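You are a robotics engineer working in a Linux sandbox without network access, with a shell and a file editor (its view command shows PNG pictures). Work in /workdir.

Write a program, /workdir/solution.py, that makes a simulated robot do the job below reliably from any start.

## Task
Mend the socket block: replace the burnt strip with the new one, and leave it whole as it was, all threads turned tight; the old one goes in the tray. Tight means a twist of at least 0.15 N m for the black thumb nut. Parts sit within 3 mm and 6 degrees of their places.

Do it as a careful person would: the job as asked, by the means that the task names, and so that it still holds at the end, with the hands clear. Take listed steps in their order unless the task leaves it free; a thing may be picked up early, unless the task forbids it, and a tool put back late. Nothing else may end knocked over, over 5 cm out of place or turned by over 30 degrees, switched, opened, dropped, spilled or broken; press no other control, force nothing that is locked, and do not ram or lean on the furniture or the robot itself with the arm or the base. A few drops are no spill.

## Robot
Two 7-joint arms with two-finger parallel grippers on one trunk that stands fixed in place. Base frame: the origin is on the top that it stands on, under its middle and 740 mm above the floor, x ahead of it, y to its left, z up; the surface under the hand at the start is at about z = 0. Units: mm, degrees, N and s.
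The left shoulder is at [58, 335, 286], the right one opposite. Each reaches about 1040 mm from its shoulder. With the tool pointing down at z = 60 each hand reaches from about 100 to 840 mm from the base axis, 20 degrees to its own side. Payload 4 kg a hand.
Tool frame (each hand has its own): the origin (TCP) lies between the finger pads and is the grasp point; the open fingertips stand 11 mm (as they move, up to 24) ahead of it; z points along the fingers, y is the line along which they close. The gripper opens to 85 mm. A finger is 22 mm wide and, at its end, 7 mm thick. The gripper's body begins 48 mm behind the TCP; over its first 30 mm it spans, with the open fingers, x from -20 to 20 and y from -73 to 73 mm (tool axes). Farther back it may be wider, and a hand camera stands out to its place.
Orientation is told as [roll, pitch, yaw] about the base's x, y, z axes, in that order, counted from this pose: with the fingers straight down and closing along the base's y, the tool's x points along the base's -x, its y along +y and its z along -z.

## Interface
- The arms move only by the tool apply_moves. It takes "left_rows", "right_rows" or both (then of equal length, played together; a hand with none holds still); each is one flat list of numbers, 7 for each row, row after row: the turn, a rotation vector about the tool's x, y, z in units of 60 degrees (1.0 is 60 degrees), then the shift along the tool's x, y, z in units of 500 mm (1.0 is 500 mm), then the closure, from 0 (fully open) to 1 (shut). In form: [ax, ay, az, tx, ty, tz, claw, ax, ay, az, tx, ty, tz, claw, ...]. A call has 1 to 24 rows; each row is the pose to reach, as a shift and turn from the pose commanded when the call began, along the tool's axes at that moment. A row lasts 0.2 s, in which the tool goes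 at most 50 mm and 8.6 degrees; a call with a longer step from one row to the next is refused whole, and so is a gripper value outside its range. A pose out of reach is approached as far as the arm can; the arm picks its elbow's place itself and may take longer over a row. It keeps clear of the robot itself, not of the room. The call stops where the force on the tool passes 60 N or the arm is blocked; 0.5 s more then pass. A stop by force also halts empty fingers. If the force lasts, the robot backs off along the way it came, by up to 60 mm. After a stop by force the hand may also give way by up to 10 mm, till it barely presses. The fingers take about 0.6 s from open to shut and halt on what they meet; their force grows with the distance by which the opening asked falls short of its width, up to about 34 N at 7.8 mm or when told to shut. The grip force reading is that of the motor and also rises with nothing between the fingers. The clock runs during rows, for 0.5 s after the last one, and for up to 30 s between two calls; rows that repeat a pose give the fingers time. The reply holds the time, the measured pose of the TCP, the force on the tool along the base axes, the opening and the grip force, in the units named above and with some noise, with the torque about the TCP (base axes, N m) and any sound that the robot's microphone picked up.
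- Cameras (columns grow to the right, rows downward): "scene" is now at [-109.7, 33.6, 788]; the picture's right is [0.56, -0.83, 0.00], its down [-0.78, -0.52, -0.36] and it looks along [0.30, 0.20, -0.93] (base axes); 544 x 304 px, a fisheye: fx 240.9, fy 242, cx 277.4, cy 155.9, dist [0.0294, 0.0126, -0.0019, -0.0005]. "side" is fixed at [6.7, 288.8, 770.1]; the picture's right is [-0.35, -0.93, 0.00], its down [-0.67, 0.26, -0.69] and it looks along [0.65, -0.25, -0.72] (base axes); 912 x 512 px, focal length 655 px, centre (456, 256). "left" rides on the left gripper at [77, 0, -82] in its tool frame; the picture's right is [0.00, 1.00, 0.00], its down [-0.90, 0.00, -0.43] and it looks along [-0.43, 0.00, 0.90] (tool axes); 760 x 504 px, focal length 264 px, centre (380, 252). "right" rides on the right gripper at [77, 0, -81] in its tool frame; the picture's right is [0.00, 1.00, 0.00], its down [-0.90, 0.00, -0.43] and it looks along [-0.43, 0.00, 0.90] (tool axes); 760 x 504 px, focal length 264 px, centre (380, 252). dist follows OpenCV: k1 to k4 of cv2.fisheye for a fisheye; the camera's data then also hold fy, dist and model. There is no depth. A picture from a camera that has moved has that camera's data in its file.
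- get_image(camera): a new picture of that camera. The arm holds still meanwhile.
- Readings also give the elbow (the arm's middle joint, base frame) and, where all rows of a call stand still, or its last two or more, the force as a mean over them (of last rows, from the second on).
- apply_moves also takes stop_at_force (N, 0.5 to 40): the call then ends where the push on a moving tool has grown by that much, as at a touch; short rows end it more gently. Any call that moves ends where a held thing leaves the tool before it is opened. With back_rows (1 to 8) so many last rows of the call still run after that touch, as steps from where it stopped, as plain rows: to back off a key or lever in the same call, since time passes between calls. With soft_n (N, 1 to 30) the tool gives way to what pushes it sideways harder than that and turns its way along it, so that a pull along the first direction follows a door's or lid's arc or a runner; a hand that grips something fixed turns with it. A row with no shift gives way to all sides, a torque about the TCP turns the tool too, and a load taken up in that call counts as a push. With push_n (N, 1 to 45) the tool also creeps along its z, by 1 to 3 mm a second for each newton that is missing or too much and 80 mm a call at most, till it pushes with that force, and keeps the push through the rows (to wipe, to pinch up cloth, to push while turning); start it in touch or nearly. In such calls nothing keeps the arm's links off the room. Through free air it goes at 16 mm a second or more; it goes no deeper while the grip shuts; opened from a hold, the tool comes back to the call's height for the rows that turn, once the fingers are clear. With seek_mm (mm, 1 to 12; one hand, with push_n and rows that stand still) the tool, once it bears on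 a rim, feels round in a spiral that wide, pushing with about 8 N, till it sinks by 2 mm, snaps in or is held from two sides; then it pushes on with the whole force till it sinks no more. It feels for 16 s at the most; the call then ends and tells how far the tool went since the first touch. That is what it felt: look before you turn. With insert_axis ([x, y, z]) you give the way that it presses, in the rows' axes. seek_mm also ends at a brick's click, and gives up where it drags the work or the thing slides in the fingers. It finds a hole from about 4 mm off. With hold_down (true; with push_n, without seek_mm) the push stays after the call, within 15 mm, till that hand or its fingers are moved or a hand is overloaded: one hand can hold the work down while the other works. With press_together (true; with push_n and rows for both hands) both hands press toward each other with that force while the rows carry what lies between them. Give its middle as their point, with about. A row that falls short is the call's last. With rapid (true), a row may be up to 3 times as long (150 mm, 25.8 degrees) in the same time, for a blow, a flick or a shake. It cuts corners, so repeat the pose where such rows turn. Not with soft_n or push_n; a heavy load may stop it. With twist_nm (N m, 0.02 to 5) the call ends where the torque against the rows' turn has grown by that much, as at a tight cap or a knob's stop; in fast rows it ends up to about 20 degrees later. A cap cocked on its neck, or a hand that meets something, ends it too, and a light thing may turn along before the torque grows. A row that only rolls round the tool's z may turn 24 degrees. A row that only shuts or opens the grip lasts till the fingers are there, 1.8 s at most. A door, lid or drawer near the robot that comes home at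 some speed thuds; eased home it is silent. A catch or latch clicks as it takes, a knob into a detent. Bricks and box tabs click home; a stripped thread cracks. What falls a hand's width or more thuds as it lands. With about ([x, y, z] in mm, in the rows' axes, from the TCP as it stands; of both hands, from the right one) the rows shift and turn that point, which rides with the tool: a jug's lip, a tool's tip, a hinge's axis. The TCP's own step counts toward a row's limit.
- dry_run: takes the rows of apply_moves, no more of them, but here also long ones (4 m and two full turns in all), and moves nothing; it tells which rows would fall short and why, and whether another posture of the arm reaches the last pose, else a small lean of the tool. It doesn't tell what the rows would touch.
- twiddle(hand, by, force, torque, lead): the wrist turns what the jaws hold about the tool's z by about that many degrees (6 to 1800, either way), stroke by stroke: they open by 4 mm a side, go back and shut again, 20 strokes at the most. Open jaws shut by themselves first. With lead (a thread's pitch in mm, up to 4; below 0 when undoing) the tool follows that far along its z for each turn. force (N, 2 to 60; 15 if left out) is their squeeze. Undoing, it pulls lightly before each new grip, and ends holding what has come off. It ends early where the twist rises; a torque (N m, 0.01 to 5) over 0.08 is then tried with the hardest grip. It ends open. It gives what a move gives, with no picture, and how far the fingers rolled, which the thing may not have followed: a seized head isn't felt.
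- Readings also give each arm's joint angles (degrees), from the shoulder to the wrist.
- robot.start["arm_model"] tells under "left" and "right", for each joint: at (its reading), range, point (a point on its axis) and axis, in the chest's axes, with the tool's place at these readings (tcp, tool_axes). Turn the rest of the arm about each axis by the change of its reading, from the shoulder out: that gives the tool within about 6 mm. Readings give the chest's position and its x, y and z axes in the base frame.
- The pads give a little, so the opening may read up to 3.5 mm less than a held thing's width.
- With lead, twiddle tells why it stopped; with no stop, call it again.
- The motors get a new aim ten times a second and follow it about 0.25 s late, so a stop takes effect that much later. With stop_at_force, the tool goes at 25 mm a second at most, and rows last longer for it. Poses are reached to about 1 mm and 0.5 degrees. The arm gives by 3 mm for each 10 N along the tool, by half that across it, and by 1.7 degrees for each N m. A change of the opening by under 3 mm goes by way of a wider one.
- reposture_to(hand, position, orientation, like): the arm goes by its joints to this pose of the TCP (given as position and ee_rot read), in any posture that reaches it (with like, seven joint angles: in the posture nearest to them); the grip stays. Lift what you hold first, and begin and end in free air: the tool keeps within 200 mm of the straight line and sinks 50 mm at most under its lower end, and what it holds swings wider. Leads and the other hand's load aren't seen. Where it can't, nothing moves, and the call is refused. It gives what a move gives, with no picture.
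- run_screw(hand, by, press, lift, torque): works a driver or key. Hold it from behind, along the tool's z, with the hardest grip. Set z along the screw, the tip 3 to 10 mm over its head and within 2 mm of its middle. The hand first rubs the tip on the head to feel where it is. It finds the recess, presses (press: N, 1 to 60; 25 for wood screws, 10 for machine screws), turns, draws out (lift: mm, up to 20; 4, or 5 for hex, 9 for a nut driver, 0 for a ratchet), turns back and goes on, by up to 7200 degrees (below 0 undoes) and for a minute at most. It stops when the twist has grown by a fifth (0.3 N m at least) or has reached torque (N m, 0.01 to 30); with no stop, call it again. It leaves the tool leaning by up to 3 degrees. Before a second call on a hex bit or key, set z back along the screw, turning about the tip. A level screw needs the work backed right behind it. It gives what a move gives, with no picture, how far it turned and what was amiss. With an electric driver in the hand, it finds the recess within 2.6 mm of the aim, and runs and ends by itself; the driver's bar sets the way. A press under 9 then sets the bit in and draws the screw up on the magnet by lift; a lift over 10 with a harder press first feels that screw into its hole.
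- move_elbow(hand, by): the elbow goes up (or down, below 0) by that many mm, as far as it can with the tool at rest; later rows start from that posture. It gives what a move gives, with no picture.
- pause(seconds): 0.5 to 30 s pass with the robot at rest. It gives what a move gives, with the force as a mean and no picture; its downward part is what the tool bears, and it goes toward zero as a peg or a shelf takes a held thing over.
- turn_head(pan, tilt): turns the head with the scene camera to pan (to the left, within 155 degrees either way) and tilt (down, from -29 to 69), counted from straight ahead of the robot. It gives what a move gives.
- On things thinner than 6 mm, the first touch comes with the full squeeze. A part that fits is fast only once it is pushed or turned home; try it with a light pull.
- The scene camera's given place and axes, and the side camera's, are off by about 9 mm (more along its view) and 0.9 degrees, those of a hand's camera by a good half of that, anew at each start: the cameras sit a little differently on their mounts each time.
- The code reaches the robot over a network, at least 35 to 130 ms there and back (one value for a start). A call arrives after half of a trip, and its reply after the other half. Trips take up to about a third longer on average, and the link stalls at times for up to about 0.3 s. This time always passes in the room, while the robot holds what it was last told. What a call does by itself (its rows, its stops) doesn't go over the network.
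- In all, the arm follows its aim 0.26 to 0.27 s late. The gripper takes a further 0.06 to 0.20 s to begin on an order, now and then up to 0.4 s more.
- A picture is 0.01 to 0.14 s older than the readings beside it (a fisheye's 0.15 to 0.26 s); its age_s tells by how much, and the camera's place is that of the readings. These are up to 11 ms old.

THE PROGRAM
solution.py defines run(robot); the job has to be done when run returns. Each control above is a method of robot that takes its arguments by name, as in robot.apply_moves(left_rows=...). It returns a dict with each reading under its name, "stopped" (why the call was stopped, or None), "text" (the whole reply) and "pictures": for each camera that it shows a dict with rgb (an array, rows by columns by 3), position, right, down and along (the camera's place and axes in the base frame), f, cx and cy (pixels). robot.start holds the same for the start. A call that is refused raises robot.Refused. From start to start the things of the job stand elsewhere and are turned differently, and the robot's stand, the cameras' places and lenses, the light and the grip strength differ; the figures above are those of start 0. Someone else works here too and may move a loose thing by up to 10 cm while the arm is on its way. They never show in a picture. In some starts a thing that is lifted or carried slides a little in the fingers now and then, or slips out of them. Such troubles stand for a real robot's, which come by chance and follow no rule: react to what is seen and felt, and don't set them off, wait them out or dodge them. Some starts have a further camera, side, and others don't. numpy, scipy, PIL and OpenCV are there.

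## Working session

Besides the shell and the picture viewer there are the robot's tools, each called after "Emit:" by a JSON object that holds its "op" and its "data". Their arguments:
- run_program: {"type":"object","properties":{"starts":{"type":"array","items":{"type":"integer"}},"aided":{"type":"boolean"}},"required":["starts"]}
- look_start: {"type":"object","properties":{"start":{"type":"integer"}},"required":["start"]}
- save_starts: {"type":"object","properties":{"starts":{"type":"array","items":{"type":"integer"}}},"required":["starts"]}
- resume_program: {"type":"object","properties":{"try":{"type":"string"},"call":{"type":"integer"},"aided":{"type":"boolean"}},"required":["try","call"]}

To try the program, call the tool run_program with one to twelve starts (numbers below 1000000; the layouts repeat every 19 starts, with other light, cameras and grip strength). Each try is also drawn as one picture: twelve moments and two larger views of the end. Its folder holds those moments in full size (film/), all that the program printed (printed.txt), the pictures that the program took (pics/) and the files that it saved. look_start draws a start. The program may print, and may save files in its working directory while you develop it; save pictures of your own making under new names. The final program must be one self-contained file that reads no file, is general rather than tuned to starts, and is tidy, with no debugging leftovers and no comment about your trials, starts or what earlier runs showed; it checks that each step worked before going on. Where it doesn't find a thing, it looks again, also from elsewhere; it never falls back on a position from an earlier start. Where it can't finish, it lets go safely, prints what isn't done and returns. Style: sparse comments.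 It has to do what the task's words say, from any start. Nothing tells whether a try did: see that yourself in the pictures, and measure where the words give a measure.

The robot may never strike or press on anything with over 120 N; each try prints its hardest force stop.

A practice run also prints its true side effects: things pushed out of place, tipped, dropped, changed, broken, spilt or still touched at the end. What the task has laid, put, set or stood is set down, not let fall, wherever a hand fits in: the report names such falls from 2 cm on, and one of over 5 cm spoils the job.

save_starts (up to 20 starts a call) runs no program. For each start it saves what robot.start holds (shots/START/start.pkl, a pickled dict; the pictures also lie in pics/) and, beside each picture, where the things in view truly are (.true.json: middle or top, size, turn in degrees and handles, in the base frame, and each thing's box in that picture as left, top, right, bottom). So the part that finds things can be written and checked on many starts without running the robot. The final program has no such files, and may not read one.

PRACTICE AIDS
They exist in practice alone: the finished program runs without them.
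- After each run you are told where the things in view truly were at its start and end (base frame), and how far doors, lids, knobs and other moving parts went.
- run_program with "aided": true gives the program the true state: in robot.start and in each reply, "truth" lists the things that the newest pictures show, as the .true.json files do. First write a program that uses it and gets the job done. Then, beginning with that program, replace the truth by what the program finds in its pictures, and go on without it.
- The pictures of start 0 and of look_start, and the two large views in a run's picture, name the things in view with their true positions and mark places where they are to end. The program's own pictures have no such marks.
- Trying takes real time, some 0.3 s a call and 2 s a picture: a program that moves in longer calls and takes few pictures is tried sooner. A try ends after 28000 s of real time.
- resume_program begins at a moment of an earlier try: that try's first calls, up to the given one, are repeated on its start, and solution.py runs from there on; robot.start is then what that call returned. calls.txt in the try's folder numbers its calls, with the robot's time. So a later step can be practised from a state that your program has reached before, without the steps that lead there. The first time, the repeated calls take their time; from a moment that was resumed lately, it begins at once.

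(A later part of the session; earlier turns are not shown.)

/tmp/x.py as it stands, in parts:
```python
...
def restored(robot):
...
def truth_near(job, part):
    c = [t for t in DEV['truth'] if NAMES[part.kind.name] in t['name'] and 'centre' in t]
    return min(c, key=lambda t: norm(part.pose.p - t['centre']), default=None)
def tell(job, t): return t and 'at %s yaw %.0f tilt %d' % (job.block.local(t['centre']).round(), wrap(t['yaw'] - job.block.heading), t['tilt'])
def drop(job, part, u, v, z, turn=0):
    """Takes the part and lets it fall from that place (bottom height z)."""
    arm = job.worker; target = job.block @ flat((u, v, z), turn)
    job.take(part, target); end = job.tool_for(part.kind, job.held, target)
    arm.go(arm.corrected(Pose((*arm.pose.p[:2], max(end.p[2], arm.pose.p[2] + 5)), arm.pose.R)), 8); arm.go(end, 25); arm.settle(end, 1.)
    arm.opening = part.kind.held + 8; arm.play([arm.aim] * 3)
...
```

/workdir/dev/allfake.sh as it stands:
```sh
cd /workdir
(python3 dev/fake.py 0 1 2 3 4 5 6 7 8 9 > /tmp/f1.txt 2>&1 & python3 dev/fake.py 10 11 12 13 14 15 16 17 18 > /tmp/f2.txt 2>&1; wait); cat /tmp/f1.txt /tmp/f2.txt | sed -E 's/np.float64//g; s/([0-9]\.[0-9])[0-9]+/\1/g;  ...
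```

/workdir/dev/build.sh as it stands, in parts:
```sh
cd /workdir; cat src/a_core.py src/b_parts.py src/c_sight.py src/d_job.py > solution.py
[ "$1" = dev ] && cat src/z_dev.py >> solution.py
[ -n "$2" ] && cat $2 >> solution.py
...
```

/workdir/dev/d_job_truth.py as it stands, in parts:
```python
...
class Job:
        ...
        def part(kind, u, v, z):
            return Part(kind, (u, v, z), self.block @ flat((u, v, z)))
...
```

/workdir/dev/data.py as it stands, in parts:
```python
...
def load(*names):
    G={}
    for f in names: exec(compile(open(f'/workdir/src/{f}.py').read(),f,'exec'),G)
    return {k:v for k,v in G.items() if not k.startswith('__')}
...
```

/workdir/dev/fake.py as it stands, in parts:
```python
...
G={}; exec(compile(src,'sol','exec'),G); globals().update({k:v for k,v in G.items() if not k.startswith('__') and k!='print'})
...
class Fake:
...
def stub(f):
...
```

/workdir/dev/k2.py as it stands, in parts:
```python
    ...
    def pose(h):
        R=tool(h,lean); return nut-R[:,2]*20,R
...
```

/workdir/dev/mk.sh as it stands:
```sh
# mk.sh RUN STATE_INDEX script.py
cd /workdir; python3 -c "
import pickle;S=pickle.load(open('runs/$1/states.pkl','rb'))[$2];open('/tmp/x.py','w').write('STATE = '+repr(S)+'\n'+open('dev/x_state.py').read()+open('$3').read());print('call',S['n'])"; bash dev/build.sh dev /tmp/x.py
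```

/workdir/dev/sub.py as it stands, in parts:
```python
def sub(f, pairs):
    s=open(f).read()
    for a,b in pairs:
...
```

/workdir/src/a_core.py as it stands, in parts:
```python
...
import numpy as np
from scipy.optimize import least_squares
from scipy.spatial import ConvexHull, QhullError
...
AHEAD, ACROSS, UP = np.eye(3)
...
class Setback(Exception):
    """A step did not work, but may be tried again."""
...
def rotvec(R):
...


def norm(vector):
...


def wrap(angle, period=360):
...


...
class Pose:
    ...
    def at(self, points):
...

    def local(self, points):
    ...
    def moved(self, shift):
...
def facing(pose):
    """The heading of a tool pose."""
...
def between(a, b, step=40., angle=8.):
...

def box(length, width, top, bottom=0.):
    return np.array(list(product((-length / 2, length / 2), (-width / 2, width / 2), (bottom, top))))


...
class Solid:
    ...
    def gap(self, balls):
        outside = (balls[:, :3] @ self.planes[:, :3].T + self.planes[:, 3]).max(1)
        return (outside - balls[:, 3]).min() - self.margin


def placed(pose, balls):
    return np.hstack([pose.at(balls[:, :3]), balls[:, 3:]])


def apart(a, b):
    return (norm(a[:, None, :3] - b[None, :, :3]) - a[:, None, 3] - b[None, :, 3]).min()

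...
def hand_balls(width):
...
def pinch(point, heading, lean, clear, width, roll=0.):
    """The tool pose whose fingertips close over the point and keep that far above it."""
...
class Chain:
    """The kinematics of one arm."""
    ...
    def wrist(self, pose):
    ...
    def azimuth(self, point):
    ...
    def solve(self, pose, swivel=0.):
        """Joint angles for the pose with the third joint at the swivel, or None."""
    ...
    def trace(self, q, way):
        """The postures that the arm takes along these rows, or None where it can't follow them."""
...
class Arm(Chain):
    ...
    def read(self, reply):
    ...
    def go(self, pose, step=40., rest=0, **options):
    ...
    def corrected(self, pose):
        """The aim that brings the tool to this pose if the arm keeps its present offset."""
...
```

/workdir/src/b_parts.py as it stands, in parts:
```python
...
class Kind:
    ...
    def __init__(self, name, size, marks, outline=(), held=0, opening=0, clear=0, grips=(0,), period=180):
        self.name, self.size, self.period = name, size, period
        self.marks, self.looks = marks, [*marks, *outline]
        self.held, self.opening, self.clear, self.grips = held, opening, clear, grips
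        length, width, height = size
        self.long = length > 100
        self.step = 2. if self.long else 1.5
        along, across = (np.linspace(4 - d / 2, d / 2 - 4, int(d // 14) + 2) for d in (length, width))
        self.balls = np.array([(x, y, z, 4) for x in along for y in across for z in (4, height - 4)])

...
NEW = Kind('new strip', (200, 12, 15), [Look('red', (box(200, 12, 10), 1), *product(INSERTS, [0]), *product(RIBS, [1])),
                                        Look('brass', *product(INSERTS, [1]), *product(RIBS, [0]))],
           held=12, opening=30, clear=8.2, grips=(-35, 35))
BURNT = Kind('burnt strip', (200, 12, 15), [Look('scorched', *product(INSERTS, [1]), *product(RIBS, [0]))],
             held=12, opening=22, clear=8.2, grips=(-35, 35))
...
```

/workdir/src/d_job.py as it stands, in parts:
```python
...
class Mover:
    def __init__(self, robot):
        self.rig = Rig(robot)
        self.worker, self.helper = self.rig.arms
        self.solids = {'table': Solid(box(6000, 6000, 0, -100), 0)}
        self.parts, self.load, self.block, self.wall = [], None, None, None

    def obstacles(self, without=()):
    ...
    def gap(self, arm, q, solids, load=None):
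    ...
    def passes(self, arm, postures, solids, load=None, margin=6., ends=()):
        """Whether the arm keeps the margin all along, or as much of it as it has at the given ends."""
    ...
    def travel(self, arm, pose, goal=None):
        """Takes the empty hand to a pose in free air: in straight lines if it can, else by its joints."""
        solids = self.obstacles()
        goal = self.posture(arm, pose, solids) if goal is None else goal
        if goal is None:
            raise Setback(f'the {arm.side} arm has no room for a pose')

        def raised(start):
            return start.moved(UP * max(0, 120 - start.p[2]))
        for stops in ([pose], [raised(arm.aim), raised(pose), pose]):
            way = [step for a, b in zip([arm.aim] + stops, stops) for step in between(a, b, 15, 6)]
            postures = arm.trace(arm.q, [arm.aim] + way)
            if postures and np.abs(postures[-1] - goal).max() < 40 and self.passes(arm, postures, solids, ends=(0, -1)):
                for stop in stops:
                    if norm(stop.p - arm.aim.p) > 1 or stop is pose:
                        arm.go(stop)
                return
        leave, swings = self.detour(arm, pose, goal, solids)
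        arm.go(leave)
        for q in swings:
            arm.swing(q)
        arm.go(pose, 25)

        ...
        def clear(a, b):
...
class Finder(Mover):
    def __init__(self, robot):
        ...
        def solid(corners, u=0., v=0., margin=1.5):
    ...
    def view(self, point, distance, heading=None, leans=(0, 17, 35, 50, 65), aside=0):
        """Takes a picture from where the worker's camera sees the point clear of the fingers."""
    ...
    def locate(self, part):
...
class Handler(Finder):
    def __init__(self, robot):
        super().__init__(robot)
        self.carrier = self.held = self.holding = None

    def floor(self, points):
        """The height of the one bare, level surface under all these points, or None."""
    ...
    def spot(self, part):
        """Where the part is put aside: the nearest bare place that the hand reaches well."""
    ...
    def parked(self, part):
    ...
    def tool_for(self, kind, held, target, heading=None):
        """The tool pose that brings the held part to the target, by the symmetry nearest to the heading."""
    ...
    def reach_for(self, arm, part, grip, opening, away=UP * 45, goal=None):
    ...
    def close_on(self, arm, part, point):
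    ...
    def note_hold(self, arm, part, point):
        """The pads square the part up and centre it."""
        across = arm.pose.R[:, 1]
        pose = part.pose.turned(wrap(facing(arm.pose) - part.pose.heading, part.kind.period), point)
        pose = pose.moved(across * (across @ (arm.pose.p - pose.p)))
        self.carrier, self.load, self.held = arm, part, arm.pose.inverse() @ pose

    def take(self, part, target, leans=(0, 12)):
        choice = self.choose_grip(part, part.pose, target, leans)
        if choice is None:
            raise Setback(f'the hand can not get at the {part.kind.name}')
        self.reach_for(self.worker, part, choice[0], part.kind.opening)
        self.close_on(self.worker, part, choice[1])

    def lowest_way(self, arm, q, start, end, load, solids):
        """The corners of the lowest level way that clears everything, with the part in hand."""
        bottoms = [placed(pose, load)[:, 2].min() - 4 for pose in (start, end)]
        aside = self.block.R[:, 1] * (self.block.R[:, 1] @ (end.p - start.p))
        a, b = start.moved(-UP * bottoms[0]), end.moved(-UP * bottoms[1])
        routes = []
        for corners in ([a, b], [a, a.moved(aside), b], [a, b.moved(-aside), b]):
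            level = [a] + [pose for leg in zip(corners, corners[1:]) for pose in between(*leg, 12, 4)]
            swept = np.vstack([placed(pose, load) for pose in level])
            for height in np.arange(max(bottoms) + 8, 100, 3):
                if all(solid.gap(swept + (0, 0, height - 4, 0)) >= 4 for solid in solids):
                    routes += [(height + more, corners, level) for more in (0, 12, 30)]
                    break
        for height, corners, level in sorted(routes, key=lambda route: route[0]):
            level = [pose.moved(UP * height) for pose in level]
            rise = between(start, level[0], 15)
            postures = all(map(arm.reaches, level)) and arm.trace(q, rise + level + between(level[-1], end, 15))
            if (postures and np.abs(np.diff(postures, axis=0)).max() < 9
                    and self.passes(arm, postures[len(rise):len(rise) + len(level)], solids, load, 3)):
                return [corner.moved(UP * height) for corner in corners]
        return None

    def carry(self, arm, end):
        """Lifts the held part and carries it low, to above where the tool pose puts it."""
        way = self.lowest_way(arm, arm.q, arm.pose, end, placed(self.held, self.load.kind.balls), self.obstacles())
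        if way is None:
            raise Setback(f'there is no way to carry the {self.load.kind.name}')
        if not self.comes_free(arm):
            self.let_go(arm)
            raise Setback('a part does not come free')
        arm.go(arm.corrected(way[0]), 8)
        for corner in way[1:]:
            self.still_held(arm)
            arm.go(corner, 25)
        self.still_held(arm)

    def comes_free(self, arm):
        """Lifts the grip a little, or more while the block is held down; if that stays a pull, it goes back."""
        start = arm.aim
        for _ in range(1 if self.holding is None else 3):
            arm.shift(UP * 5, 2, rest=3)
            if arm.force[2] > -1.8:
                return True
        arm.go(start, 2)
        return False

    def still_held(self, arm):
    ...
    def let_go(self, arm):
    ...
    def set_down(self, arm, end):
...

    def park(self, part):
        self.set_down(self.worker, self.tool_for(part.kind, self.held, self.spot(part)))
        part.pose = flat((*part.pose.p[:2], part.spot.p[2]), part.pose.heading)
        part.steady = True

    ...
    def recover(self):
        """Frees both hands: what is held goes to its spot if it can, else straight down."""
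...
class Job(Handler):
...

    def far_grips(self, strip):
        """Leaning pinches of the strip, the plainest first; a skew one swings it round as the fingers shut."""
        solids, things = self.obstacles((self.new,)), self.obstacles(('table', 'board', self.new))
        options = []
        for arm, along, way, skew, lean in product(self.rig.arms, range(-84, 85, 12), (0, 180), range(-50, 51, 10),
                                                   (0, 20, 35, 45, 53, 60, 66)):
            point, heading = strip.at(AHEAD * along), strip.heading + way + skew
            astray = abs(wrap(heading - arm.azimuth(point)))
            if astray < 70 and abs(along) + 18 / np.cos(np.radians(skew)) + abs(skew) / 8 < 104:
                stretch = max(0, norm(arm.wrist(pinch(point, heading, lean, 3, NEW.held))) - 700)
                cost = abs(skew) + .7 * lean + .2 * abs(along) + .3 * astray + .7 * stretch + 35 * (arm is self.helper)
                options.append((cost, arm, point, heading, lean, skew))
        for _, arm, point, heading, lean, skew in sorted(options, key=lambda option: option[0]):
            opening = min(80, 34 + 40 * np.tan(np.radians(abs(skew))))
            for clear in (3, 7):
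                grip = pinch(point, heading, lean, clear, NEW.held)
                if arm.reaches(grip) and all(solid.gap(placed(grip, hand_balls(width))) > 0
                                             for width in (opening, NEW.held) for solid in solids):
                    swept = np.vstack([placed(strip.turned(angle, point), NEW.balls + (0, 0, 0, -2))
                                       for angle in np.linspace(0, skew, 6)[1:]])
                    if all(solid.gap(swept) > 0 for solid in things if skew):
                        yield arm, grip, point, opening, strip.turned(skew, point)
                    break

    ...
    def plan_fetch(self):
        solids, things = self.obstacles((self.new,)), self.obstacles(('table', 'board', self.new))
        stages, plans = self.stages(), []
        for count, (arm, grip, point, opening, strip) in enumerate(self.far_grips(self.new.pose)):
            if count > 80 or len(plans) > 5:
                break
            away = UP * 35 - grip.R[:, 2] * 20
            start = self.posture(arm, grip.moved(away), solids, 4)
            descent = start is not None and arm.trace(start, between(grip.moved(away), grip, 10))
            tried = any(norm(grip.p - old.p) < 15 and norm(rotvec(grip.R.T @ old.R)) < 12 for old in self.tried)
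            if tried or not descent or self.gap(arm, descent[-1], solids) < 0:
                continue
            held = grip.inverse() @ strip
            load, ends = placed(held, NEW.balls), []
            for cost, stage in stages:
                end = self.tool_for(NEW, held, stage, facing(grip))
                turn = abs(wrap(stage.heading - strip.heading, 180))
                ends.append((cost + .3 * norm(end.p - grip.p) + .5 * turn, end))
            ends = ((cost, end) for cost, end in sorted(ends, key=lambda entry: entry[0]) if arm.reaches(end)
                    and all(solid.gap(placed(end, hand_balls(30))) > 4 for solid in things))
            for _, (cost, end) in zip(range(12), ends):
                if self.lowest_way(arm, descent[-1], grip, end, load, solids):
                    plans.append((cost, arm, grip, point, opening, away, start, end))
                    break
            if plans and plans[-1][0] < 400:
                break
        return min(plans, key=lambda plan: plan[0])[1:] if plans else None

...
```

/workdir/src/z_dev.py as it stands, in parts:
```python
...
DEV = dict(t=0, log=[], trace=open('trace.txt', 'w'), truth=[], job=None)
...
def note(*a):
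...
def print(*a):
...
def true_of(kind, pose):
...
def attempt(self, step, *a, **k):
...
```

```bash
cd /workdir; ls runs/020_start28 runs/020_start28/pics | head -30; cat dev/sub.py; sed -n 1,80p dev/fake.py
```

```text
runs/020_start28:
calls.txt
film
film.png
log.pkl
pics
printed.txt
solution.py
states.pkl
trace.txt

runs/020_start28/pics:
000_left.json
000_left.png
000_right.json
000_right.png
000_scene.json
000_scene.png
000_side.json
000_side.png
009_left.json
009_left.png
012_left.json
012_left.png
016_left.json
016_left.png
019_left.json
019_left.png
023_left.json
023_left.png
def sub(f, pairs):
    s=open(f).read()
    for a,b in pairs:
        assert s.count(a)==1,(s.count(a),a)
        s=s.replace(a,b)
    open(f,'w').write(s)
"""Kinematic stand-in for the robot: checks the planning on all layouts without the simulator."""
import sys,pickle,json,glob,time,types,os
import numpy as np
os.chdir('/tmp')
src=''.join(open(f'/workdir/src/{f}.py').read() for f in ('a_core','b_parts','c_sight','d_job','z_dev'))
G={}; exec(compile(src,'sol','exec'),G); globals().update({k:v for k,v in G.items() if not k.startswith('__') and k!='print'})
def truth(s):
    seen={}
    for f in glob.glob(f'/workdir/shots/{s}/pics/*.true.json'):
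        for t in json.load(open(f))['things']:
            if 'centre' in t: seen[(t['name'],tuple(t['centre']))]=t
    T=list(seen.values())
    if not any('block leaflet' in t['name'] for t in T): T.append(dict(name='socket block leaflet',centre=[700,-285,133],size=[420,193,265],yaw=180,foot_top_z=[0,265]))
    return T
def tpose(t,hint,z=None):
    return flat([*t['centre'][:2],t['foot_top_z'][0] if z is None else z],hint+wrap(t['yaw']-hint,180))
class Fake:
    class Refused(Exception): pass
    def __init__(s,n):
        s.start=pickle.load(open(f'/workdir/shots/{n}/start.pkl','rb')); s.T=truth(n)
        s.C={k:Chain(s.start,k) for k in ('left','right')}; s.q={k:np.array(s.start[k+'_joint angles']) for k in s.C}
        s.w={k:85. for k in s.C}; s.t=0; s.swings=0; s.cmd={}; s.pics=0; s.calls=0; s.tq=0
    def named(s,name): return [t for t in s.T if name in t['name']][0]
    def reply(s,stopped=None):
        r=dict(stopped=stopped,t=s.t,text=''); s.calls+=1
        for k,C in s.C.items():
            P=C.forward(s.q[k])[0]
            r.update({k+'_position':P.p,k+'_ee_rot':Rotation.from_matrix(P.R@LEVEL).as_euler('xyz',degrees=True),k+'_joint angles':s.q[k],k+'_gripper_width':s.w[k],k+'_finger_force':0,k+'_wrist_force':[0,0,0],k+'_wrist_torque':[0,0,.4*(s.w[k]<30)]})
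        return r
    def pause(s,seconds): s.t+=seconds; return s.reply()
    def apply_moves(s,left_rows=None,right_rows=None,**kw):
        k='left' if left_rows else 'right'; rows=np.array(left_rows or right_rows).reshape(-1,7); C=s.C[k]; P=C.forward(s.q[k])[0]
        way=[P@Pose(r[3:6]*500,spin(r[:3]*60)) for r in rows]; stopped=None
        fr=sys._getframe(1); names=[]; loc={}
        while fr: names.append(fr.f_code.co_name); loc={**fr.f_locals,**loc}; fr=fr.f_back
        if 'stop_at_force' in kw:
            up=None
            if 'hold_block' in names and loc['u'] not in STUDS: up=5
            elif 'press_outlets' in names: up=8
            elif 'touch_down' in names or 'put_in' in names:
                fr=sys._getframe(1)
                while fr.f_code.co_name not in ('touch_down','put_in'): fr=fr.f_back
                d=fr.f_locals['end'].p[2]-way[-1].p[2]; up=d if d>0 else None
            if up: way=[way[-1].moved(UP*up)]; stopped='touch'
        if 'twist_nm' in kw and loc['left']<.3: way=way[:1]; stopped='twist'
        prev=P
        for p in way:
            if not stopped:
                rv=rotvec(prev.R.T@p.R); assert norm(p.p-prev.p)<50.5 and (norm(rv)<8.7 or (norm(rv[:2])<1 and norm(rv)<24)),(names[:6],rv,p.p-prev.p)
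            qs=C.trace(s.q[k],between(prev,p,20,8))
            if qs is None: print('   !! cannot follow',names[2:7],s.q[k]); break
            s.t+=max(.2,np.abs(qs[-1]-s.q[k]).max()/55); s.q[k]=qs[-1]; prev=p
        s.t+=.65
        w=85*(1-rows[-1,6])
        if w<1 and s.cmd.get(k,85)>1: w=loc['part'].kind.held if 'close_on' in names else 25 if 'regrip' in names else 6 if loc.get('u') in STUDS else 0
        elif w<1: w=s.w[k]
        s.w[k]=w; s.cmd[k]=85*(1-rows[-1,6])
        return s.reply(stopped)
    def reposture_to(s,hand,position,orientation,like):
        s.t+=2+np.abs(s.q[hand]-like).max()/40; s.q[hand]=np.array(like); s.swings+=1; return s.reply()
class FakeShot(Shot):
    def __init__(s): s.given=s.camera=Pose([0,0,0])
    def hide(s,*a): pass
def stub(f):
    t=f.named('block cover'); B=tpose(t,bearing(t['centre']),0)
    def shoot(e,arm): f.pics+=1; return FakeShot()
    Eyes.shoot=shoot; Eyes.calibrate=lambda e,arm,shots,block:B
    def bare(points): l=B.local(points); return (l[...,1]<330)&(l[...,1]>-240)
    G.update(rough_blocks=lambda shots:[B],find=lambda kind,shots,near,*a,**k:near,confirm=lambda kind,shots,guess,ways=0:(guess,1.),
             find_leaflet=lambda *a:tpose(f.named('block leaflet'),B.heading,0),bare_wood=lambda *a:bare,
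             sightings=lambda looks,*a:[tpose(f.named('tray' if looks is TRAY.looks else 'new strip'),B.heading)])
    Handler.check_hold=lambda s,arm:s.eyes.shoot(arm)
if __name__=='__main__':
    verbose='-v' in sys.argv; note0=G['note']
    G['print']=print; G['note']=lambda *a: print(*a) if verbose or a[0].strip() in ('fetch',) else None
    for n in [int(a) for a in sys.argv[1:] if a!='-v']:
        f=Fake(n); stub(f); t=time.time(); print(n,'-----')
        run(f)
        print('sim %.0f s, swings %d, pics %d, calls %d, cpu %.0f'%(f.t,f.swings,f.pics,f.calls,time.time()-t))
```

View /workdir/runs/020_start28/film.png

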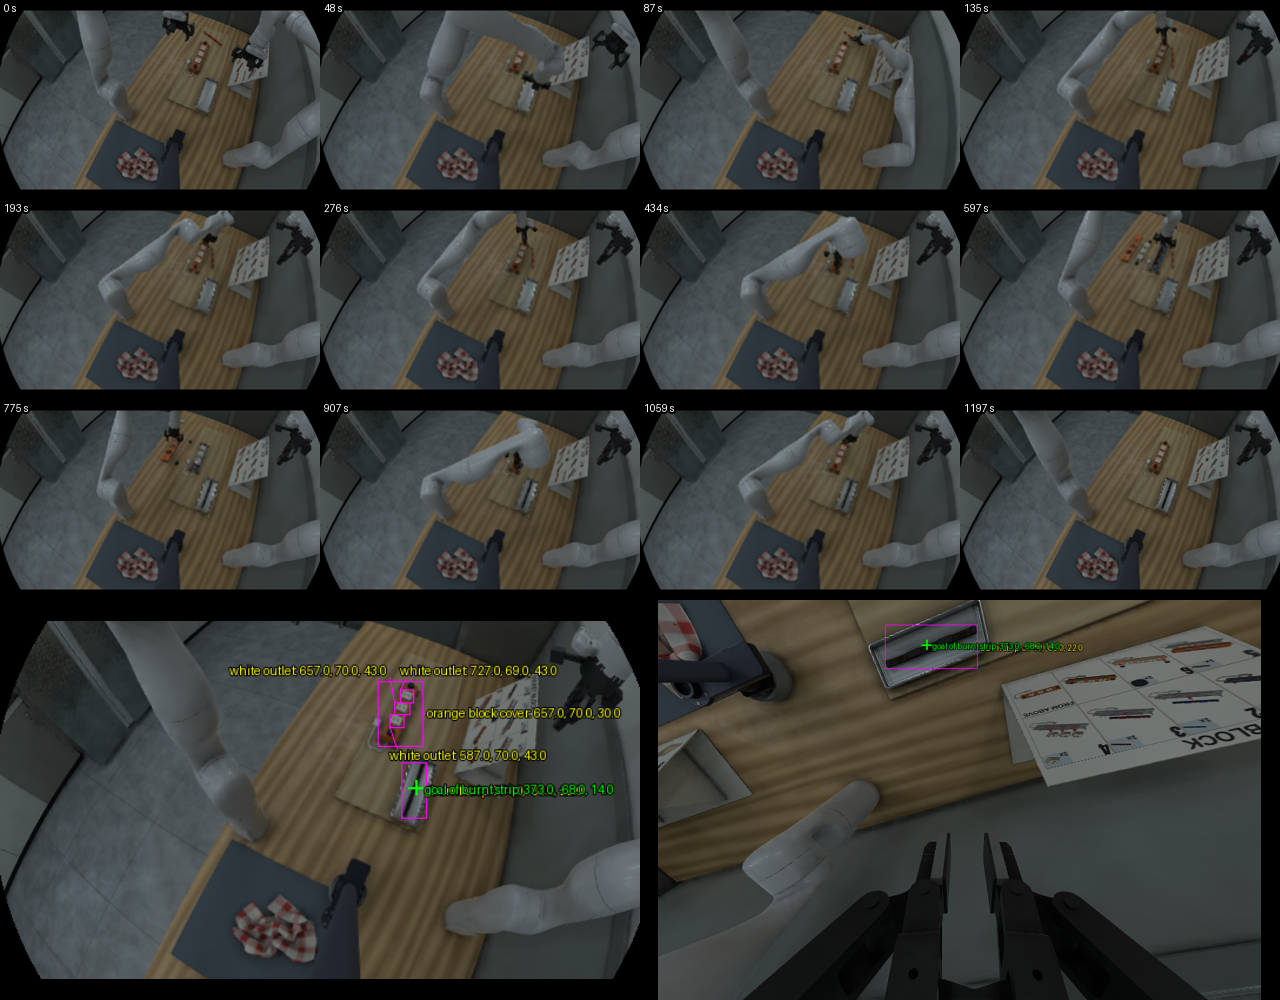

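View /workdir/runs/020_start28/pics/019_left.png

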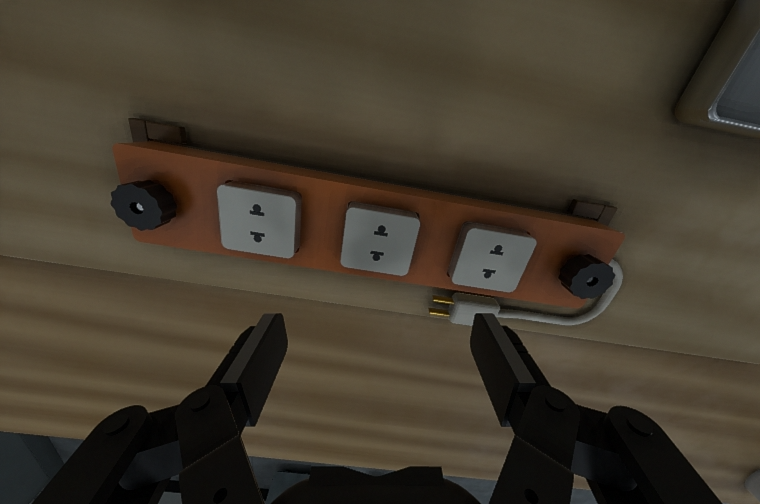

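```bash
cd /workdir; cp -r src src_020; cat > /tmp/p.py <<'EOF'
import sys; sys.path.insert(0,'dev')
from sub import sub
sub('src/a_core.py',[("""        return (outside - balls[:, 3]).min() - self.margin
""","""        return (outside - balls[:, 3]).min() - self.margin

    def rise(self, balls):
        \"\"\"How far each list of balls has to be raised to pass over.\"\"\"
        up = self.planes[:, 2]
        inside = balls[..., 3:] + self.margin - balls[..., :3] @ self.planes[:, :3].T - self.planes[:, 3]
        over = (inside[..., up > 1e-6] / up[up > 1e-6]).min(-1)
        return (over * (inside - over[..., None] * up > -1e-6).all(-1)).max(-1)
"""),
("""def box(length""","""def through(stops, step, angle):
    return [pose for leg in zip(stops, stops[1:]) for pose in between(*leg, step, angle)]


def box(length"""),
("from scipy.optimize","from scipy.ndimage import maximum_filter1d\nfrom scipy.optimize")])
s=open('src/d_job.py').read()
a=s.index("    def lowest_way("); b=s.index("    def comes_free(")
s=s[:a]+'''    def lowest_way(self, arm, q, start, end, load, solids):
        """The corners of the way that keeps the part in hand lowest, stepping over what lies between; or None."""
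        bottoms = np.array([placed(pose, load)[:, 2].min() - 4 for pose in (start, end)])
        a, b = start.moved(-UP * bottoms[0]), end.moved(-UP * bottoms[1])
        aside = self.block.R[:, 1] * (self.block.R[:, 1] @ (b.p - a.p))
        balls = np.vstack([load + (0, 0, 0, 7), hand_balls(arm.width) + (0, 0, 0, 5)])
        routes = []
        for stops in ([a, b], [a, a.moved(aside), b], [a, b.moved(-aside), b]):
            level = [a, *through(stops, 4, 2)]
            swept = np.array([placed(pose, balls) for pose in level])
            needed = np.max([solid.rise(swept) for solid in solids], axis=0)
            needed[[0, -1]] = np.maximum(needed[[0, -1]], bottoms + 8)
            needed = np.round(maximum_filter1d(needed, 3) / 3) * 3
            heights = np.minimum(np.maximum.accumulate(needed), np.maximum.accumulate(needed[::-1])[::-1])
            steps = np.diff(heights, prepend=0, append=0) != 0
            way = [pose.moved(UP * height) for pose, height, bend in zip(level, heights, steps[1:] | steps[:-1])
                   if bend or norm(pose.p - stops[1].p) < .01]
            if heights.max() < 100:
                routes += [((heights + more).sum(), [pose.moved(UP * more) for pose in way]) for more in (0, 12, 30)]
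        for _, way in sorted(routes, key=lambda route: route[0]):
            rise, across = between(start, way[0], 15), through(way, 12, 4)
            postures = all(map(arm.reaches, way)) and arm.trace(q, rise + across + between(way[-1], end, 15))
            if (postures and np.abs(np.diff(postures, axis=0)).max() < 9
                    and self.passes(arm, postures[len(rise):len(rise) + len(across)], solids, load, 3)):
                return way
        return None

    def carry(self, arm, end):
        """Lifts the held part and carries it low, to above where the tool pose puts it."""
        way = self.lowest_way(arm, arm.q, arm.pose, end, placed(self.held, self.load.kind.balls), self.obstacles())
        if way is None:
            raise Setback(f'there is no way to carry the {self.load.kind.name}')
        if not self.comes_free(arm):
            self.let_go(arm)
            raise Setback('a part does not come free')
        for corner in (arm.corrected(way[0]), *way[1:]):
            arm.go(corner, 25 if abs(corner.p[2] - arm.aim.p[2]) < 2 else 10)
            self.still_held(arm)

'''+s[b:]
open('src/d_job.py','w').write(s)
sub('src/d_job.py',[("way = [step for a, b in zip([arm.aim] + stops, stops) for step in between(a, b, 15, 6)]\n            postures = arm.trace(arm.q, [arm.aim] + way)","postures = arm.trace(arm.q, [arm.aim, *through([arm.aim, *stops], 15, 6)])")])
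open('src/z_dev.py','a').write('''_way = Handler.lowest_way
def lowest(s, arm, q, start, end, load, solids):
    r = _way(s, arm, q, start, end, load, solids)
    if r and s.load: note('  way', s.load.kind.name, *['(%d,%d,%d)' % (*s.block.local((p @ s.held).p)[:2].round(), round(placed(p, load)[:, 2].min() - 4)) for p in r])
    return r
Handler.lowest_way = lowest
''')
EOF
python3 /tmp/p.py; export OPENBLAS_NUM_THREADS=1; python3 dev/fake.py 0 -v | grep -E "way|Setback|sim|Stopped|mended"
```

```text
  way new strip (353,-72,18) (266,-84,18) (262,-84,24) (255,-85,24) (251,-85,27) (184,-94,27) (181,-94,21) (151,-98,21) (147,-98,18) (40,-110,18)
  way thumb nut (130,0,63) (130,36,63) (130,40,51) (130,56,51) (130,60,39) (130,64,24) (130,68,18) (130,104,18) (130,108,9) (130,120,9)
  way thumb nut (-131,0,63) (-131,36,63) (-131,39,57) (-131,43,51) (-131,55,51) (-131,59,45) (-131,63,36) (-130,106,36) (-130,110,33) (-130,114,9) (-130,130,9)
  way cover (0,0,63) (0,48,63) (0,52,60) (0,64,60) (0,68,48) (0,72,36) (0,120,36) (0,124,24) (0,192,24) (0,196,9) (0,220,9)
  way outlet (70,0,45) (70,63,45) (70,67,24) (70,71,24) (70,75,18) (70,110,18) (70,114,9) (70,130,9)
  way outlet (0,0,45) (0,63,45) (0,67,24) (0,71,24) (0,75,18) (0,110,18) (0,114,9) (0,130,9)
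  way outlet (-70,0,45) (-70,63,45) (-70,67,36) (-70,114,36) (-70,118,9) (-70,130,9)
  way burnt strip (0,14,45) (-7,10,45) (-10,8,63) (-70,-24,63) (-73,-25,51) (-80,-29,51) (-84,-31,45) (-108,-44,45) (-112,-46,42) (-283,-138,42)
  way new strip (40,-110,18) (23,-57,18) (22,-54,24) (21,-50,36) (19,-46,45) (0,14,45)
  way outlet (70,130,9) (70,114,9) (70,110,18) (70,75,18) (70,71,24) (70,67,24) (70,63,45) (70,0,45)
  way outlet (0,130,9) (0,114,9) (0,110,18) (0,75,18) (0,71,24) (0,67,24) (0,63,45) (0,0,45)
  way outlet (-70,130,9) (-70,118,9) (-70,114,36) (-70,67,36) (-70,63,45) (-70,0,45)
  way cover (0,220,9) (0,196,9) (0,192,24) (0,124,24) (0,120,36) (0,72,36) (0,68,48) (0,64,60) (0,52,60) (0,48,63) (0,0,63)
  way thumb nut (-130,130,9) (-130,114,9) (-130,110,33) (-130,106,36) (-131,63,36) (-131,59,45) (-131,55,51) (-131,43,51) (-131,39,57) (-131,35,63) (-131,0,63)
  way thumb nut (130,120,9) (130,108,9) (130,104,18) (130,68,18) (130,64,24) (130,60,42) (130,56,51) (131,44,51) (131,40,54) (131,36,63) (131,0,63)
The socket block is mended and the burnt strip is in the tray.
sim 1028 s, swings 2, pics 75, calls 634, cpu 30
```

```bash
cd /workdir; cat > /tmp/p.py <<'EOF'
import sys; sys.path.insert(0,'dev')
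from sub import sub
sub('src/b_parts.py',[("""        self.step = 2. if self.long else 1.5
""","""        self.step, self.sides = (2., period) if self.long else (1.5, min(period, 90))
""")])
sub('src/d_job.py',[
("balls = np.vstack([load + (0, 0, 0, 7), hand_balls(arm.width) + (0, 0, 0, 5)])","balls = np.vstack([load, hand_balls(arm.width)]) + (0, 0, 0, 5)"),
("bottoms + 8)","bottoms + 6)"),
("needed = np.round(maximum_filter1d(needed, 3) / 3) * 3","needed = np.ceil(maximum_filter1d(needed, 3) / 9) * 9"),
("part.pose.heading, part.kind.period), point)","part.pose.heading, part.kind.sides), point)"),
("""        self.carrier = self.held = self.holding = None
""","""        self.carrier = self.held = self.holding = None
        self.tried = []
"""),
("""    def __init__(self, robot):
        super().__init__(robot)
        self.tried = []

    def far_grips""","""    def far_grips"""),
("""            raise Setback(f'the hand can not get at the {part.kind.name}')
        self.reach_for(self.worker, part, choice[0], part.kind.opening)
        self.close_on(self.worker, part, choice[1])
""","""            self.dislodge(part)
            raise Setback(f'the {part.kind.name} had to be moved first')
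        self.reach_for(self.worker, part, choice[0], part.kind.opening)
        self.close_on(self.worker, part, choice[1])

    def untried(self, grip):
        return not any(norm(grip.p - old.p) < 15 and norm(rotvec(grip.R.T @ old.R)) < 12 for old in self.tried)

    def dislodge(self, part):
        \"\"\"Takes a part that lies awkwardly wherever the fingers have the most room, and puts it aside.\"\"\"
        kind, arm, opening = part.kind, self.worker, part.kind.held + 14
        firm, solids = self.obstacles((part, 'cord', 'cleats')), self.obstacles((part, 'table', 'board'))
        options = []
        for along, turn, lean in product(range(-70, 71, 35) if kind.long else [0], range(0, 360, kind.sides), (0, 20, 40)):
            point, heading = part.pose.at(AHEAD * along), part.pose.heading + turn
            grip = pinch(point, heading, lean, 3 if kind in (NEW, BURNT) else kind.clear, kind.held)
            balls, astray = placed(grip, hand_balls(opening)), abs(wrap(heading - arm.azimuth(point)))
            if (astray < 125 and self.untried(grip) and min(solid.gap(balls) for solid in firm) > -2
                    and all(arm.solve(grip.moved(UP * up)) is not None for up in (0, 45))):
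                room = min(5, *(solid.gap(balls) for solid in solids))
                options.append((lean / 3 + abs(along) / 10 + astray / 30 - room, grip, point))
        if not options:
            self.tried.clear()
            raise Setback(f'the hand can not get at the {kind.name}')
        _, grip, point = min(options, key=lambda option: option[0])
        self.tried.append(grip)
        self.reach_for(arm, part, grip, opening)
        self.close_on(arm, part, point)
        part.spot = None
        self.park(part, facing(grip))
"""),
("""    def park(self, part):
        self.set_down(self.worker, self.tool_for(part.kind, self.held, self.spot(part)))""","""    def park(self, part, heading=None):
        self.set_down(self.worker, self.tool_for(part.kind, self.held, self.spot(part), heading))"""),
("""            tried = any(norm(grip.p - old.p) < 15 and norm(rotvec(grip.R.T @ old.R)) < 12 for old in self.tried)
            if tried or not descent or""","""            if not self.untried(grip) or not descent or"""),
])
EOF
python3 /tmp/p.py; export OPENBLAS_NUM_THREADS=1; python3 dev/fake.py 0 -v | grep -E "way|Setback|sim|Stopped|mended"; bash dev/allfake.sh
```

```text
  way new strip (353,-72,18) (266,-84,18) (262,-84,27) (255,-85,27) (251,-85,36) (184,-94,36) (181,-94,27) (151,-98,27) (147,-98,18) (40,-110,18)
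  way thumb nut (130,0,63) (130,36,63) (130,40,54) (130,56,54) (130,60,45) (130,64,27) (130,68,18) (130,104,18) (130,108,9) (130,120,9)
  way thumb nut (-131,0,63) (-131,39,63) (-131,43,54) (-131,59,54) (-131,63,36) (-130,110,36) (-130,114,9) (-130,130,9)
  way cover (0,0,63) (0,60,63) (0,64,54) (0,68,54) (0,72,36) (0,116,36) (0,120,27) (0,188,27) (0,192,9) (0,220,9)
  way outlet (70,0,45) (70,59,45) (70,63,36) (70,67,27) (70,71,27) (70,75,18) (70,110,18) (70,114,9) (70,130,9)
  way outlet (0,0,45) (0,59,45) (0,63,36) (0,67,27) (0,71,27) (0,75,18) (0,110,18) (0,114,9) (0,130,9)
  way outlet (-70,0,45) (-70,59,45) (-70,63,36) (-70,110,36) (-70,114,27) (-70,118,9) (-70,130,9)
  way burnt strip (0,14,45) (-10,8,45) (-14,6,63) (-66,-22,63) (-70,-24,54) (-80,-29,54) (-84,-31,45) (-283,-138,45)
  way new strip (40,-110,18) (23,-57,18) (22,-54,27) (21,-50,36) (19,-46,36) (18,-42,45) (0,14,45)
  way outlet (70,130,9) (70,114,9) (70,110,18) (70,75,18) (70,71,27) (70,67,27) (70,63,36) (70,59,45) (70,0,45)
  way outlet (0,130,9) (0,114,9) (0,110,18) (0,75,18) (0,71,27) (0,67,27) (0,63,36) (0,59,45) (0,0,45)
  way outlet (-70,130,9) (-70,118,9) (-70,114,27) (-70,110,36) (-70,63,36) (-70,59,45) (-70,0,45)
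  way cover (0,220,9) (0,192,9) (0,188,27) (0,120,27) (0,116,36) (0,72,36) (0,68,54) (0,64,54) (0,60,63) (0,0,63)
  way thumb nut (-130,130,9) (-130,114,9) (-130,110,36) (-131,63,36) (-131,59,54) (-131,43,54) (-131,39,63) (-131,0,63)
  way thumb nut (130,120,9) (130,112,9) (130,108,18) (130,68,18) (130,64,27) (130,60,45) (130,56,54) (131,40,54) (131,36,63) (131,0,63)
The socket block is mended and the burnt strip is in the tray.
sim 1023 s, swings 2, pics 75, calls 630, cpu 32
0 ----- ok sim 1023 s, swings 2, pics 75, calls 630, cpu 34
1 ----- ok sim 1018 s, swings 2, pics 75, calls 624, cpu 14
2 ----- ok sim 857 s, swings 0, pics 72, calls 539, cpu 9
3 ----- ok sim 921 s, swings 4, pics 75, calls 562, cpu 15
4 ----- ok sim 1032 s, swings 2, pics 75, calls 640, cpu 19
5 ----- ok sim 1010 s, swings 0, pics 75, calls 618, cpu 12
6 ----- ok sim 1041 s, swings 2, pics 78, calls 643, cpu 14
7 ----- ok sim 929 s, swings 4, pics 75, calls 560, cpu 10
8 ----- ok sim 1035 s, swings 5, pics 75, calls 628, cpu 12
9 ----- Setback: there is no way to carry the new strip. ok sim 1068 s, swings 2, pics 81, calls 643, cpu 16
10 ----- ok sim 1013 s, swings 1, pics 75, calls 621, cpu 10
11 ----- ok sim 878 s, swings 6, pics 72, calls 553, cpu 9
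12 ----- ok sim 1016 s, swings 2, pics 75, calls 624, cpu 11
13 ----- ok sim 1034 s, swings 3, pics 75, calls 632, cpu 15
14 ----- ok sim 986 s, swings 1, pics 72, calls 605, cpu 9
15 ----- ok sim 1045 s, swings 5, pics 75, calls 639, cpu 15
16 ----- ok sim 1031 s, swings 2, pics 75, calls 621, cpu 14
17 ----- ok sim 859 s, swings 0, pics 72, calls 541, cpu 10
18 ----- ok sim 862 s, swings 2, pics 72, calls 544, cpu 9
```

```bash
cd /workdir; export OPENBLAS_NUM_THREADS=1; cat > /tmp/q.py <<'EOF'
import sys; sys.argv=['x']; exec(open('/workdir/dev/fake.py').read().split("if __name__")[0])
inner=Handler.lowest_way
def lw(s,arm,q,start,end,load,solids):
    r=inner(s,arm,q,start,end,load,solids)
    if s.load is s.new:
        print('carry',arm.side,r is not None, arm.width)
        balls=placed(start,hand_balls(arm.width)); print({k:round(v.gap(balls),1) for k,v in s.solids.items()}, s.gap(arm,q,solids,load))
        qs=arm.trace(q,between(start,start.moved(UP*20),5)); print(np.round(qs,0), norm(arm.wrist(start)))
    return r
Handler.lowest_way=lw
G['print']=print; G['note']=lambda *a: print(*a) if a[0].strip() in ('fetch',) or 'way new' in ' '.join(map(str,a)) else None
f=Fake(9); stub(f); j=Job(f)
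for st in j.steps()[:3]: j.attempt(*st[1:])
EOF
python3 /tmp/q.py
```

```text
  fetch right [910.3  19.1  36.2] 43.0 lean 52.99999999999999 48.55880937064809 to [679.  -40.   36.2]
carry right False 12
{'table': np.float64(14.6), 'board': np.float64(4.6), 'cleats': np.float64(30.0), 'base': np.float64(16.8), 'cord': np.float64(186.0), 'stud 131': np.float64(23.4), 'stud -131': np.float64(248.0), 'leaflet': np.float64(130.6)} -2.5488464672207556e-07
[[ 15.  79.   1.  38. -61.  26.  75.]
 [ 15.  78.   1.  38. -61.  26.  75.]
 [ 15.  78.   2.  38. -61.  27.  74.]
 [ 16.  77.   2.  39. -60.  27.  74.]] 697.1120298732463
Setback: there is no way to carry the new strip.
  fetch right [895.3 -11.7  37.7] 43.0 lean 45.00000000000001 48.55880937064809 to [646.6 -33.   37.7]
  way new strip (277,-48,18) (101,-79,18) (97,-79,27) (90,-81,27) (86,-81,18) (40,-90,18)
carry right True 12
{'table': np.float64(14.7), 'board': np.float64(4.7), 'cleats': np.float64(35.1), 'base': np.float64(28.8), 'cord': np.float64(180.4), 'stud 131': np.float64(47.8), 'stud -131': np.float64(242.4), 'leaflet': np.float64(118.0)} 8.992896027848474e-08
[[ 17.  76.  10.  38. -53.  34.  62.]
 [ 17.  75.  10.  38. -53.  35.  62.]
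 [ 17.  75.  10.  38. -53.  35.  61.]
 [ 17.  75.  10.  38. -52.  35.  61.]] 697.4020699630873
```

```bash
cd /workdir; export OPENBLAS_NUM_THREADS=1; cat > /tmp/q.py <<'EOF'
import sys; sys.argv=['x']; exec(open('/workdir/dev/fake.py').read().split("if __name__")[0])
inner=Handler.lowest_way; tr=Chain.trace
def lw(s,arm,q,start,end,load,solids):
    log=[]
    def t(a,q,way):
        r=tr(a,q,way); log.append(r and (round(np.abs(np.diff(r,axis=0)).max(),1),round(min(s.gap(arm,x,solids,load) for x in r[3:-3]),1),round(max(p.p[2] for p in way)))); return r
    Chain.trace=t
    r=inner(s,arm,q,start,end,load,solids); Chain.trace=tr
    if s.load is s.new or r: print('carry' if s.load else 'plan',r is not None,log)
    return r
Handler.lowest_way=lw
G['print']=print; G['note']=lambda *a: None
f=Fake(9); stub(f); j=Job(f)
for st in j.steps()[:3]: j.attempt(*st[1:])
EOF
python3 /tmp/q.py | sed 's/np.float64//g'
```

```text
plan True [((17.6), -1000.0, 44), ((13.8), (-18.1), 71), ((15.1), -1000.0, 56), ((11.8), (-9.3), 83), ((10.9), (7.8), 80), ((9.4), (13.1), 101), ((17.8), -1000.0, 74), ((8.9), (9.8), 92)]
carry False [((13.7), -1000.0, 44), ((17.6), -1000.0, 44), ((14.6), (-17.9), 56), ((15.1), -1000.0, 56), ((12.4), (-6.1), 80), ((13.6), (-11.3), 74), ((11.2), (5.7), 92), ((17.8), -1000.0, 74), ((10.2), (15.6), 110)]
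Setback: there is no way to carry the new strip.
plan True [((6.3), (6.9), 55)]
carry True [((6.2), (6.8), 55)]
```

```bash
cd /workdir; cat > /tmp/p.py <<'EOF'
import sys; sys.path.insert(0,'dev')
from sub import sub
sub('src/d_job.py',[
("def lowest_way(self, arm, q, start, end, load, solids):","def lowest_way(self, arm, q, start, end, load, solids, jump=12):"),
("np.abs(np.diff(postures, axis=0)).max() < 9\n","np.abs(np.diff(postures, axis=0)).max() < jump\n"),
("if self.lowest_way(arm, descent[-1], grip, end, load, solids):","if self.lowest_way(arm, descent[-1], grip, end, load, solids, 8):"),
])
sub('src/z_dev.py',[("def lowest(s, arm, q, start, end, load, solids):\n    r = _way(s, arm, q, start, end, load, solids)","def lowest(s, arm, q, start, end, load, *a):\n    r = _way(s, arm, q, start, end, load, *a)")])
EOF
python3 /tmp/p.py; export OPENBLAS_NUM_THREADS=1; bash dev/allfake.sh
cat > dev/x_slip.py <<'EOF'

def slip(job, part, u, v, z, turn=0):
    """Drops the part there, then lets the job's own steps bring it back to its spot."""
    try:
        job.locate(part); drop(job, part, u, v, z, turn)
    except Setback as e:
        print('cannot drop', e); job.recover(); return False
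    job.recover(); job.view(part.pose.p, 240, job.block.heading)
    print('DROPPED', part.kind.name, (u, v, z, turn), tell(job, truth_near(job, part)), 'pic', len(DEV['log']) - 1)
    def back(part):
        job.locate(part)
        if not job.parked(part):
            job.take(part, job.spot(part)); job.park(part)
    try: job.attempt(back, part, tries=3)
    except Stuck: print('   STUCK'); return False
    job.locate(part); print('   back', tell(job, truth_near(job, part)), true_of(part.kind, part.pose)); return True
def series(job, parts, drops):
    parts = list(parts)
    for d in drops:
        if not parts: return
        part = parts[0]; parts = parts[1:]
        if slip(job, part, part.home.p[0], *d): parts.append(part)
def run(robot):
    job = restored(robot)
    series(job, job.outlets, [(59, 18), (90, 18), (76, 18), (105, 18), (60, 18, 35), (59, 45), (12, 45), (84, 18), (63, 36), (50, 45), (20, 45), (30, 45)])
    series(job, job.nuts, [(66, 18), (80, 18), (55, 18), (100, 18), (60, 45), (40, 54)])
EOF
bash dev/mk.sh 020_start28 11 dev/x_slip.py
```

```text
0 ----- ok sim 1023 s, swings 2, pics 75, calls 630, cpu 30
1 ----- ok sim 1018 s, swings 2, pics 75, calls 624, cpu 11
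2 ----- ok sim 857 s, swings 0, pics 72, calls 539, cpu 8
3 ----- ok sim 921 s, swings 4, pics 75, calls 562, cpu 10
4 ----- ok sim 1014 s, swings 2, pics 75, calls 621, cpu 27
5 ----- ok sim 1010 s, swings 0, pics 75, calls 618, cpu 9
6 ----- ok sim 1041 s, swings 2, pics 78, calls 643, cpu 11
7 ----- ok sim 929 s, swings 4, pics 75, calls 560, cpu 8
8 ----- ok sim 1035 s, swings 5, pics 75, calls 628, cpu 10
9 ----- ok sim 1041 s, swings 2, pics 75, calls 637, cpu 10
10 ----- ok sim 1013 s, swings 1, pics 75, calls 621, cpu 13
11 ----- ok sim 878 s, swings 6, pics 72, calls 553, cpu 10
12 ----- ok sim 1016 s, swings 2, pics 75, calls 624, cpu 11
13 ----- ok sim 1026 s, swings 3, pics 75, calls 624, cpu 13
14 ----- ok sim 986 s, swings 1, pics 72, calls 605, cpu 7
15 ----- ok sim 1045 s, swings 5, pics 75, calls 639, cpu 12
16 ----- ok sim 1031 s, swings 2, pics 75, calls 621, cpu 11
17 ----- ok sim 859 s, swings 0, pics 72, calls 541, cpu 7
18 ----- ok sim 862 s, swings 2, pics 72, calls 544, cpu 7
call 389
1852 solution.py
```

Emit:
{"op": "resume_program", "data": {"try": "020_start28", "call": 389, "aided": true}}

```text
start 28: the program ran to its end; ended at 1895 s after 1089 calls; force stops 0; side effects: none; picture: runs/022_start28/film.png
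truly, at the start (base frame, mm): new strip middle [922.0, 30.0, 18.0], turned 63.0 degrees; orange block cover middle [655.0, 70.0, 30.0], turned 180.0 degrees; white outlet middle [725.0, 70.0, 43.0], turned 180.0 degrees; white outlet middle [655.0, 70.0, 43.0], turned 180.0 degrees; white outlet middle [585.0, 70.0, 43.0], turned 180.0 degrees; black thumb nut middle [786.0, 70.0, 49.0], turned -180.0 degrees; black thumb nut middle [524.0, 70.0, 49.0], turned -180.0 degrees; tray top [372.0, -68.0, 14.0], turned 0.0 degrees; tray middle [372.0, -68.0, 21.0], turned -180.0 degrees; socket block leaflet middle [706.0, -291.0, 133.0], turned 176.0 degrees; grey socket block base middle [630.0, 92.0, 32.0], turned 180.0 degrees; plywood repair board middle [655.0, 10.0, 8.0], turned -180.0 degrees
truly, at the end (base frame, mm): blue contact strip middle [657.0, 39.0, 26.0], turned -179.0 degrees; new strip middle [657.0, 66.0, 26.0], turned 0.0 degrees; orange block cover middle [655.0, 291.0, 12.0], turned 180.0 degrees; white outlet middle [726.0, 90.0, 31.0], turned -180.0 degrees; white outlet middle [657.0, 93.0, 30.0], turned -180.0 degrees; white outlet middle [570.0, 141.0, 22.0], turned -179.0 degrees; black thumb nut middle [788.0, 153.0, 12.0], turned 171.0 degrees; black thumb nut middle [525.0, 150.0, 8.0], turned -86.0 degrees; burnt strip middle [376.0, -86.0, 22.0], turned -180.0 degrees; tray top [375.0, -87.0, 14.0], turned 1.0 degrees; grey socket block base middle [632.0, 74.0, 32.0], turned -179.0 degrees; plywood repair board middle [657.0, -7.0, 8.0], turned -179.0 degrees; tray middle [375.0, -87.0, 21.0], turned -179.0 degrees
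here it was.
856 Setback: the outlet had to be moved first.
865    back at [-201.  131.    9.] yaw -180 tilt 0 err [0.4 0.5 0. ] yaw -0.0 truetilt 0
890 DROPPED outlet (np.float64(70.0), 105, 18, 0) at [ 70. 110.   9.] yaw -179 tilt 0 pic 28
916    back at [ 69. 130.   9.] yaw -180 tilt 0 err [0.4 0.6 0. ] yaw -0.3 truetilt 0
940 DROPPED outlet (np.float64(0.0), 60, 18, 35) at [-0. 60. 19.] yaw -145 tilt 0 pic 35
967 Setback: the outlet had to be moved first.
977    back at [  0. 131.   9.] yaw -180 tilt 0 err [0.4 0.4 0. ] yaw -0.5 truetilt 0
999 DROPPED outlet (np.float64(-70.0), 59, 45, 0) at [-89.  72.  21.] yaw -179 tilt 38 pic 43
1049 Setback: the outlet does not show anywhere.
1106 Setback: the outlet does not show anywhere.
1156 Setback: the outlet does not show anywhere.
1158    STUCK
1184 DROPPED outlet (np.float64(70.0), 12, 45, 0) at [69. 20. 31.] yaw -180 tilt 38 pic 87
1260 Setback: the outlet does not show anywhere.
1326 Setback: the outlet does not show anywhere.
1386 Setback: the outlet does not show anywhere.
1388    STUCK
1413 DROPPED outlet (np.float64(0.0), 84, 18, 0) at [-0. 85. 14.] yaw -180 tilt 13 pic 139
1437    back at [  1. 134.   9.] yaw -180 tilt 0 err [1.  0.1 0. ] yaw -0.5 truetilt 0
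1459 DROPPED outlet (np.float64(0.0), 63, 36, 0) at [ 1. 71. 17.] yaw -179 tilt 21 pic 146
1472 Setback: the fingers did not close on the outlet.
1501    back at [  0. 130.   9.] yaw 178 tilt 0 err [0.7 0.4 0. ] yaw 0.2 truetilt 0
1522 DROPPED outlet (np.float64(0.0), 50, 45, 0) at [-0. 50. 19.] yaw 178 tilt 0 pic 156
1548 Setback: the outlet had to be moved first.
1558    back at [  2. 131.   9.] yaw -180 tilt 0 err [-0. -0.  0.] yaw -0.5 truetilt 0
1580 DROPPED outlet (np.float64(0.0), 20, 45, 0) at [-0. 23. 30.] yaw -180 tilt 33 pic 164
1630 Setback: the outlet does not show anywhere.
1668 Setback: the hand can not get at the outlet.
1730 Setback: the outlet does not show anywhere.
1732    STUCK
1758 DROPPED thumb nut (np.float64(131.0), 66, 18, 0) at [131.  83.  12.] yaw 171 tilt 90 pic 207
1806 Setback: the hand can not get at the thumb nut.
1811 Setback: the hand can not get at the thumb nut.
1814 Setback: the hand can not get at the thumb nut.
1815    STUCK
1837 DROPPED thumb nut (np.float64(-131.0), 80, 18, 0) at [-132.   79.    8.] yaw -86 tilt 0 pic 223
1856 Setback: the fingers met something on their way down.
1873 Setback: the hand can not get at the thumb nut.
1892 Setback: the fingers met something on their way down.
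1895    STUCK
```

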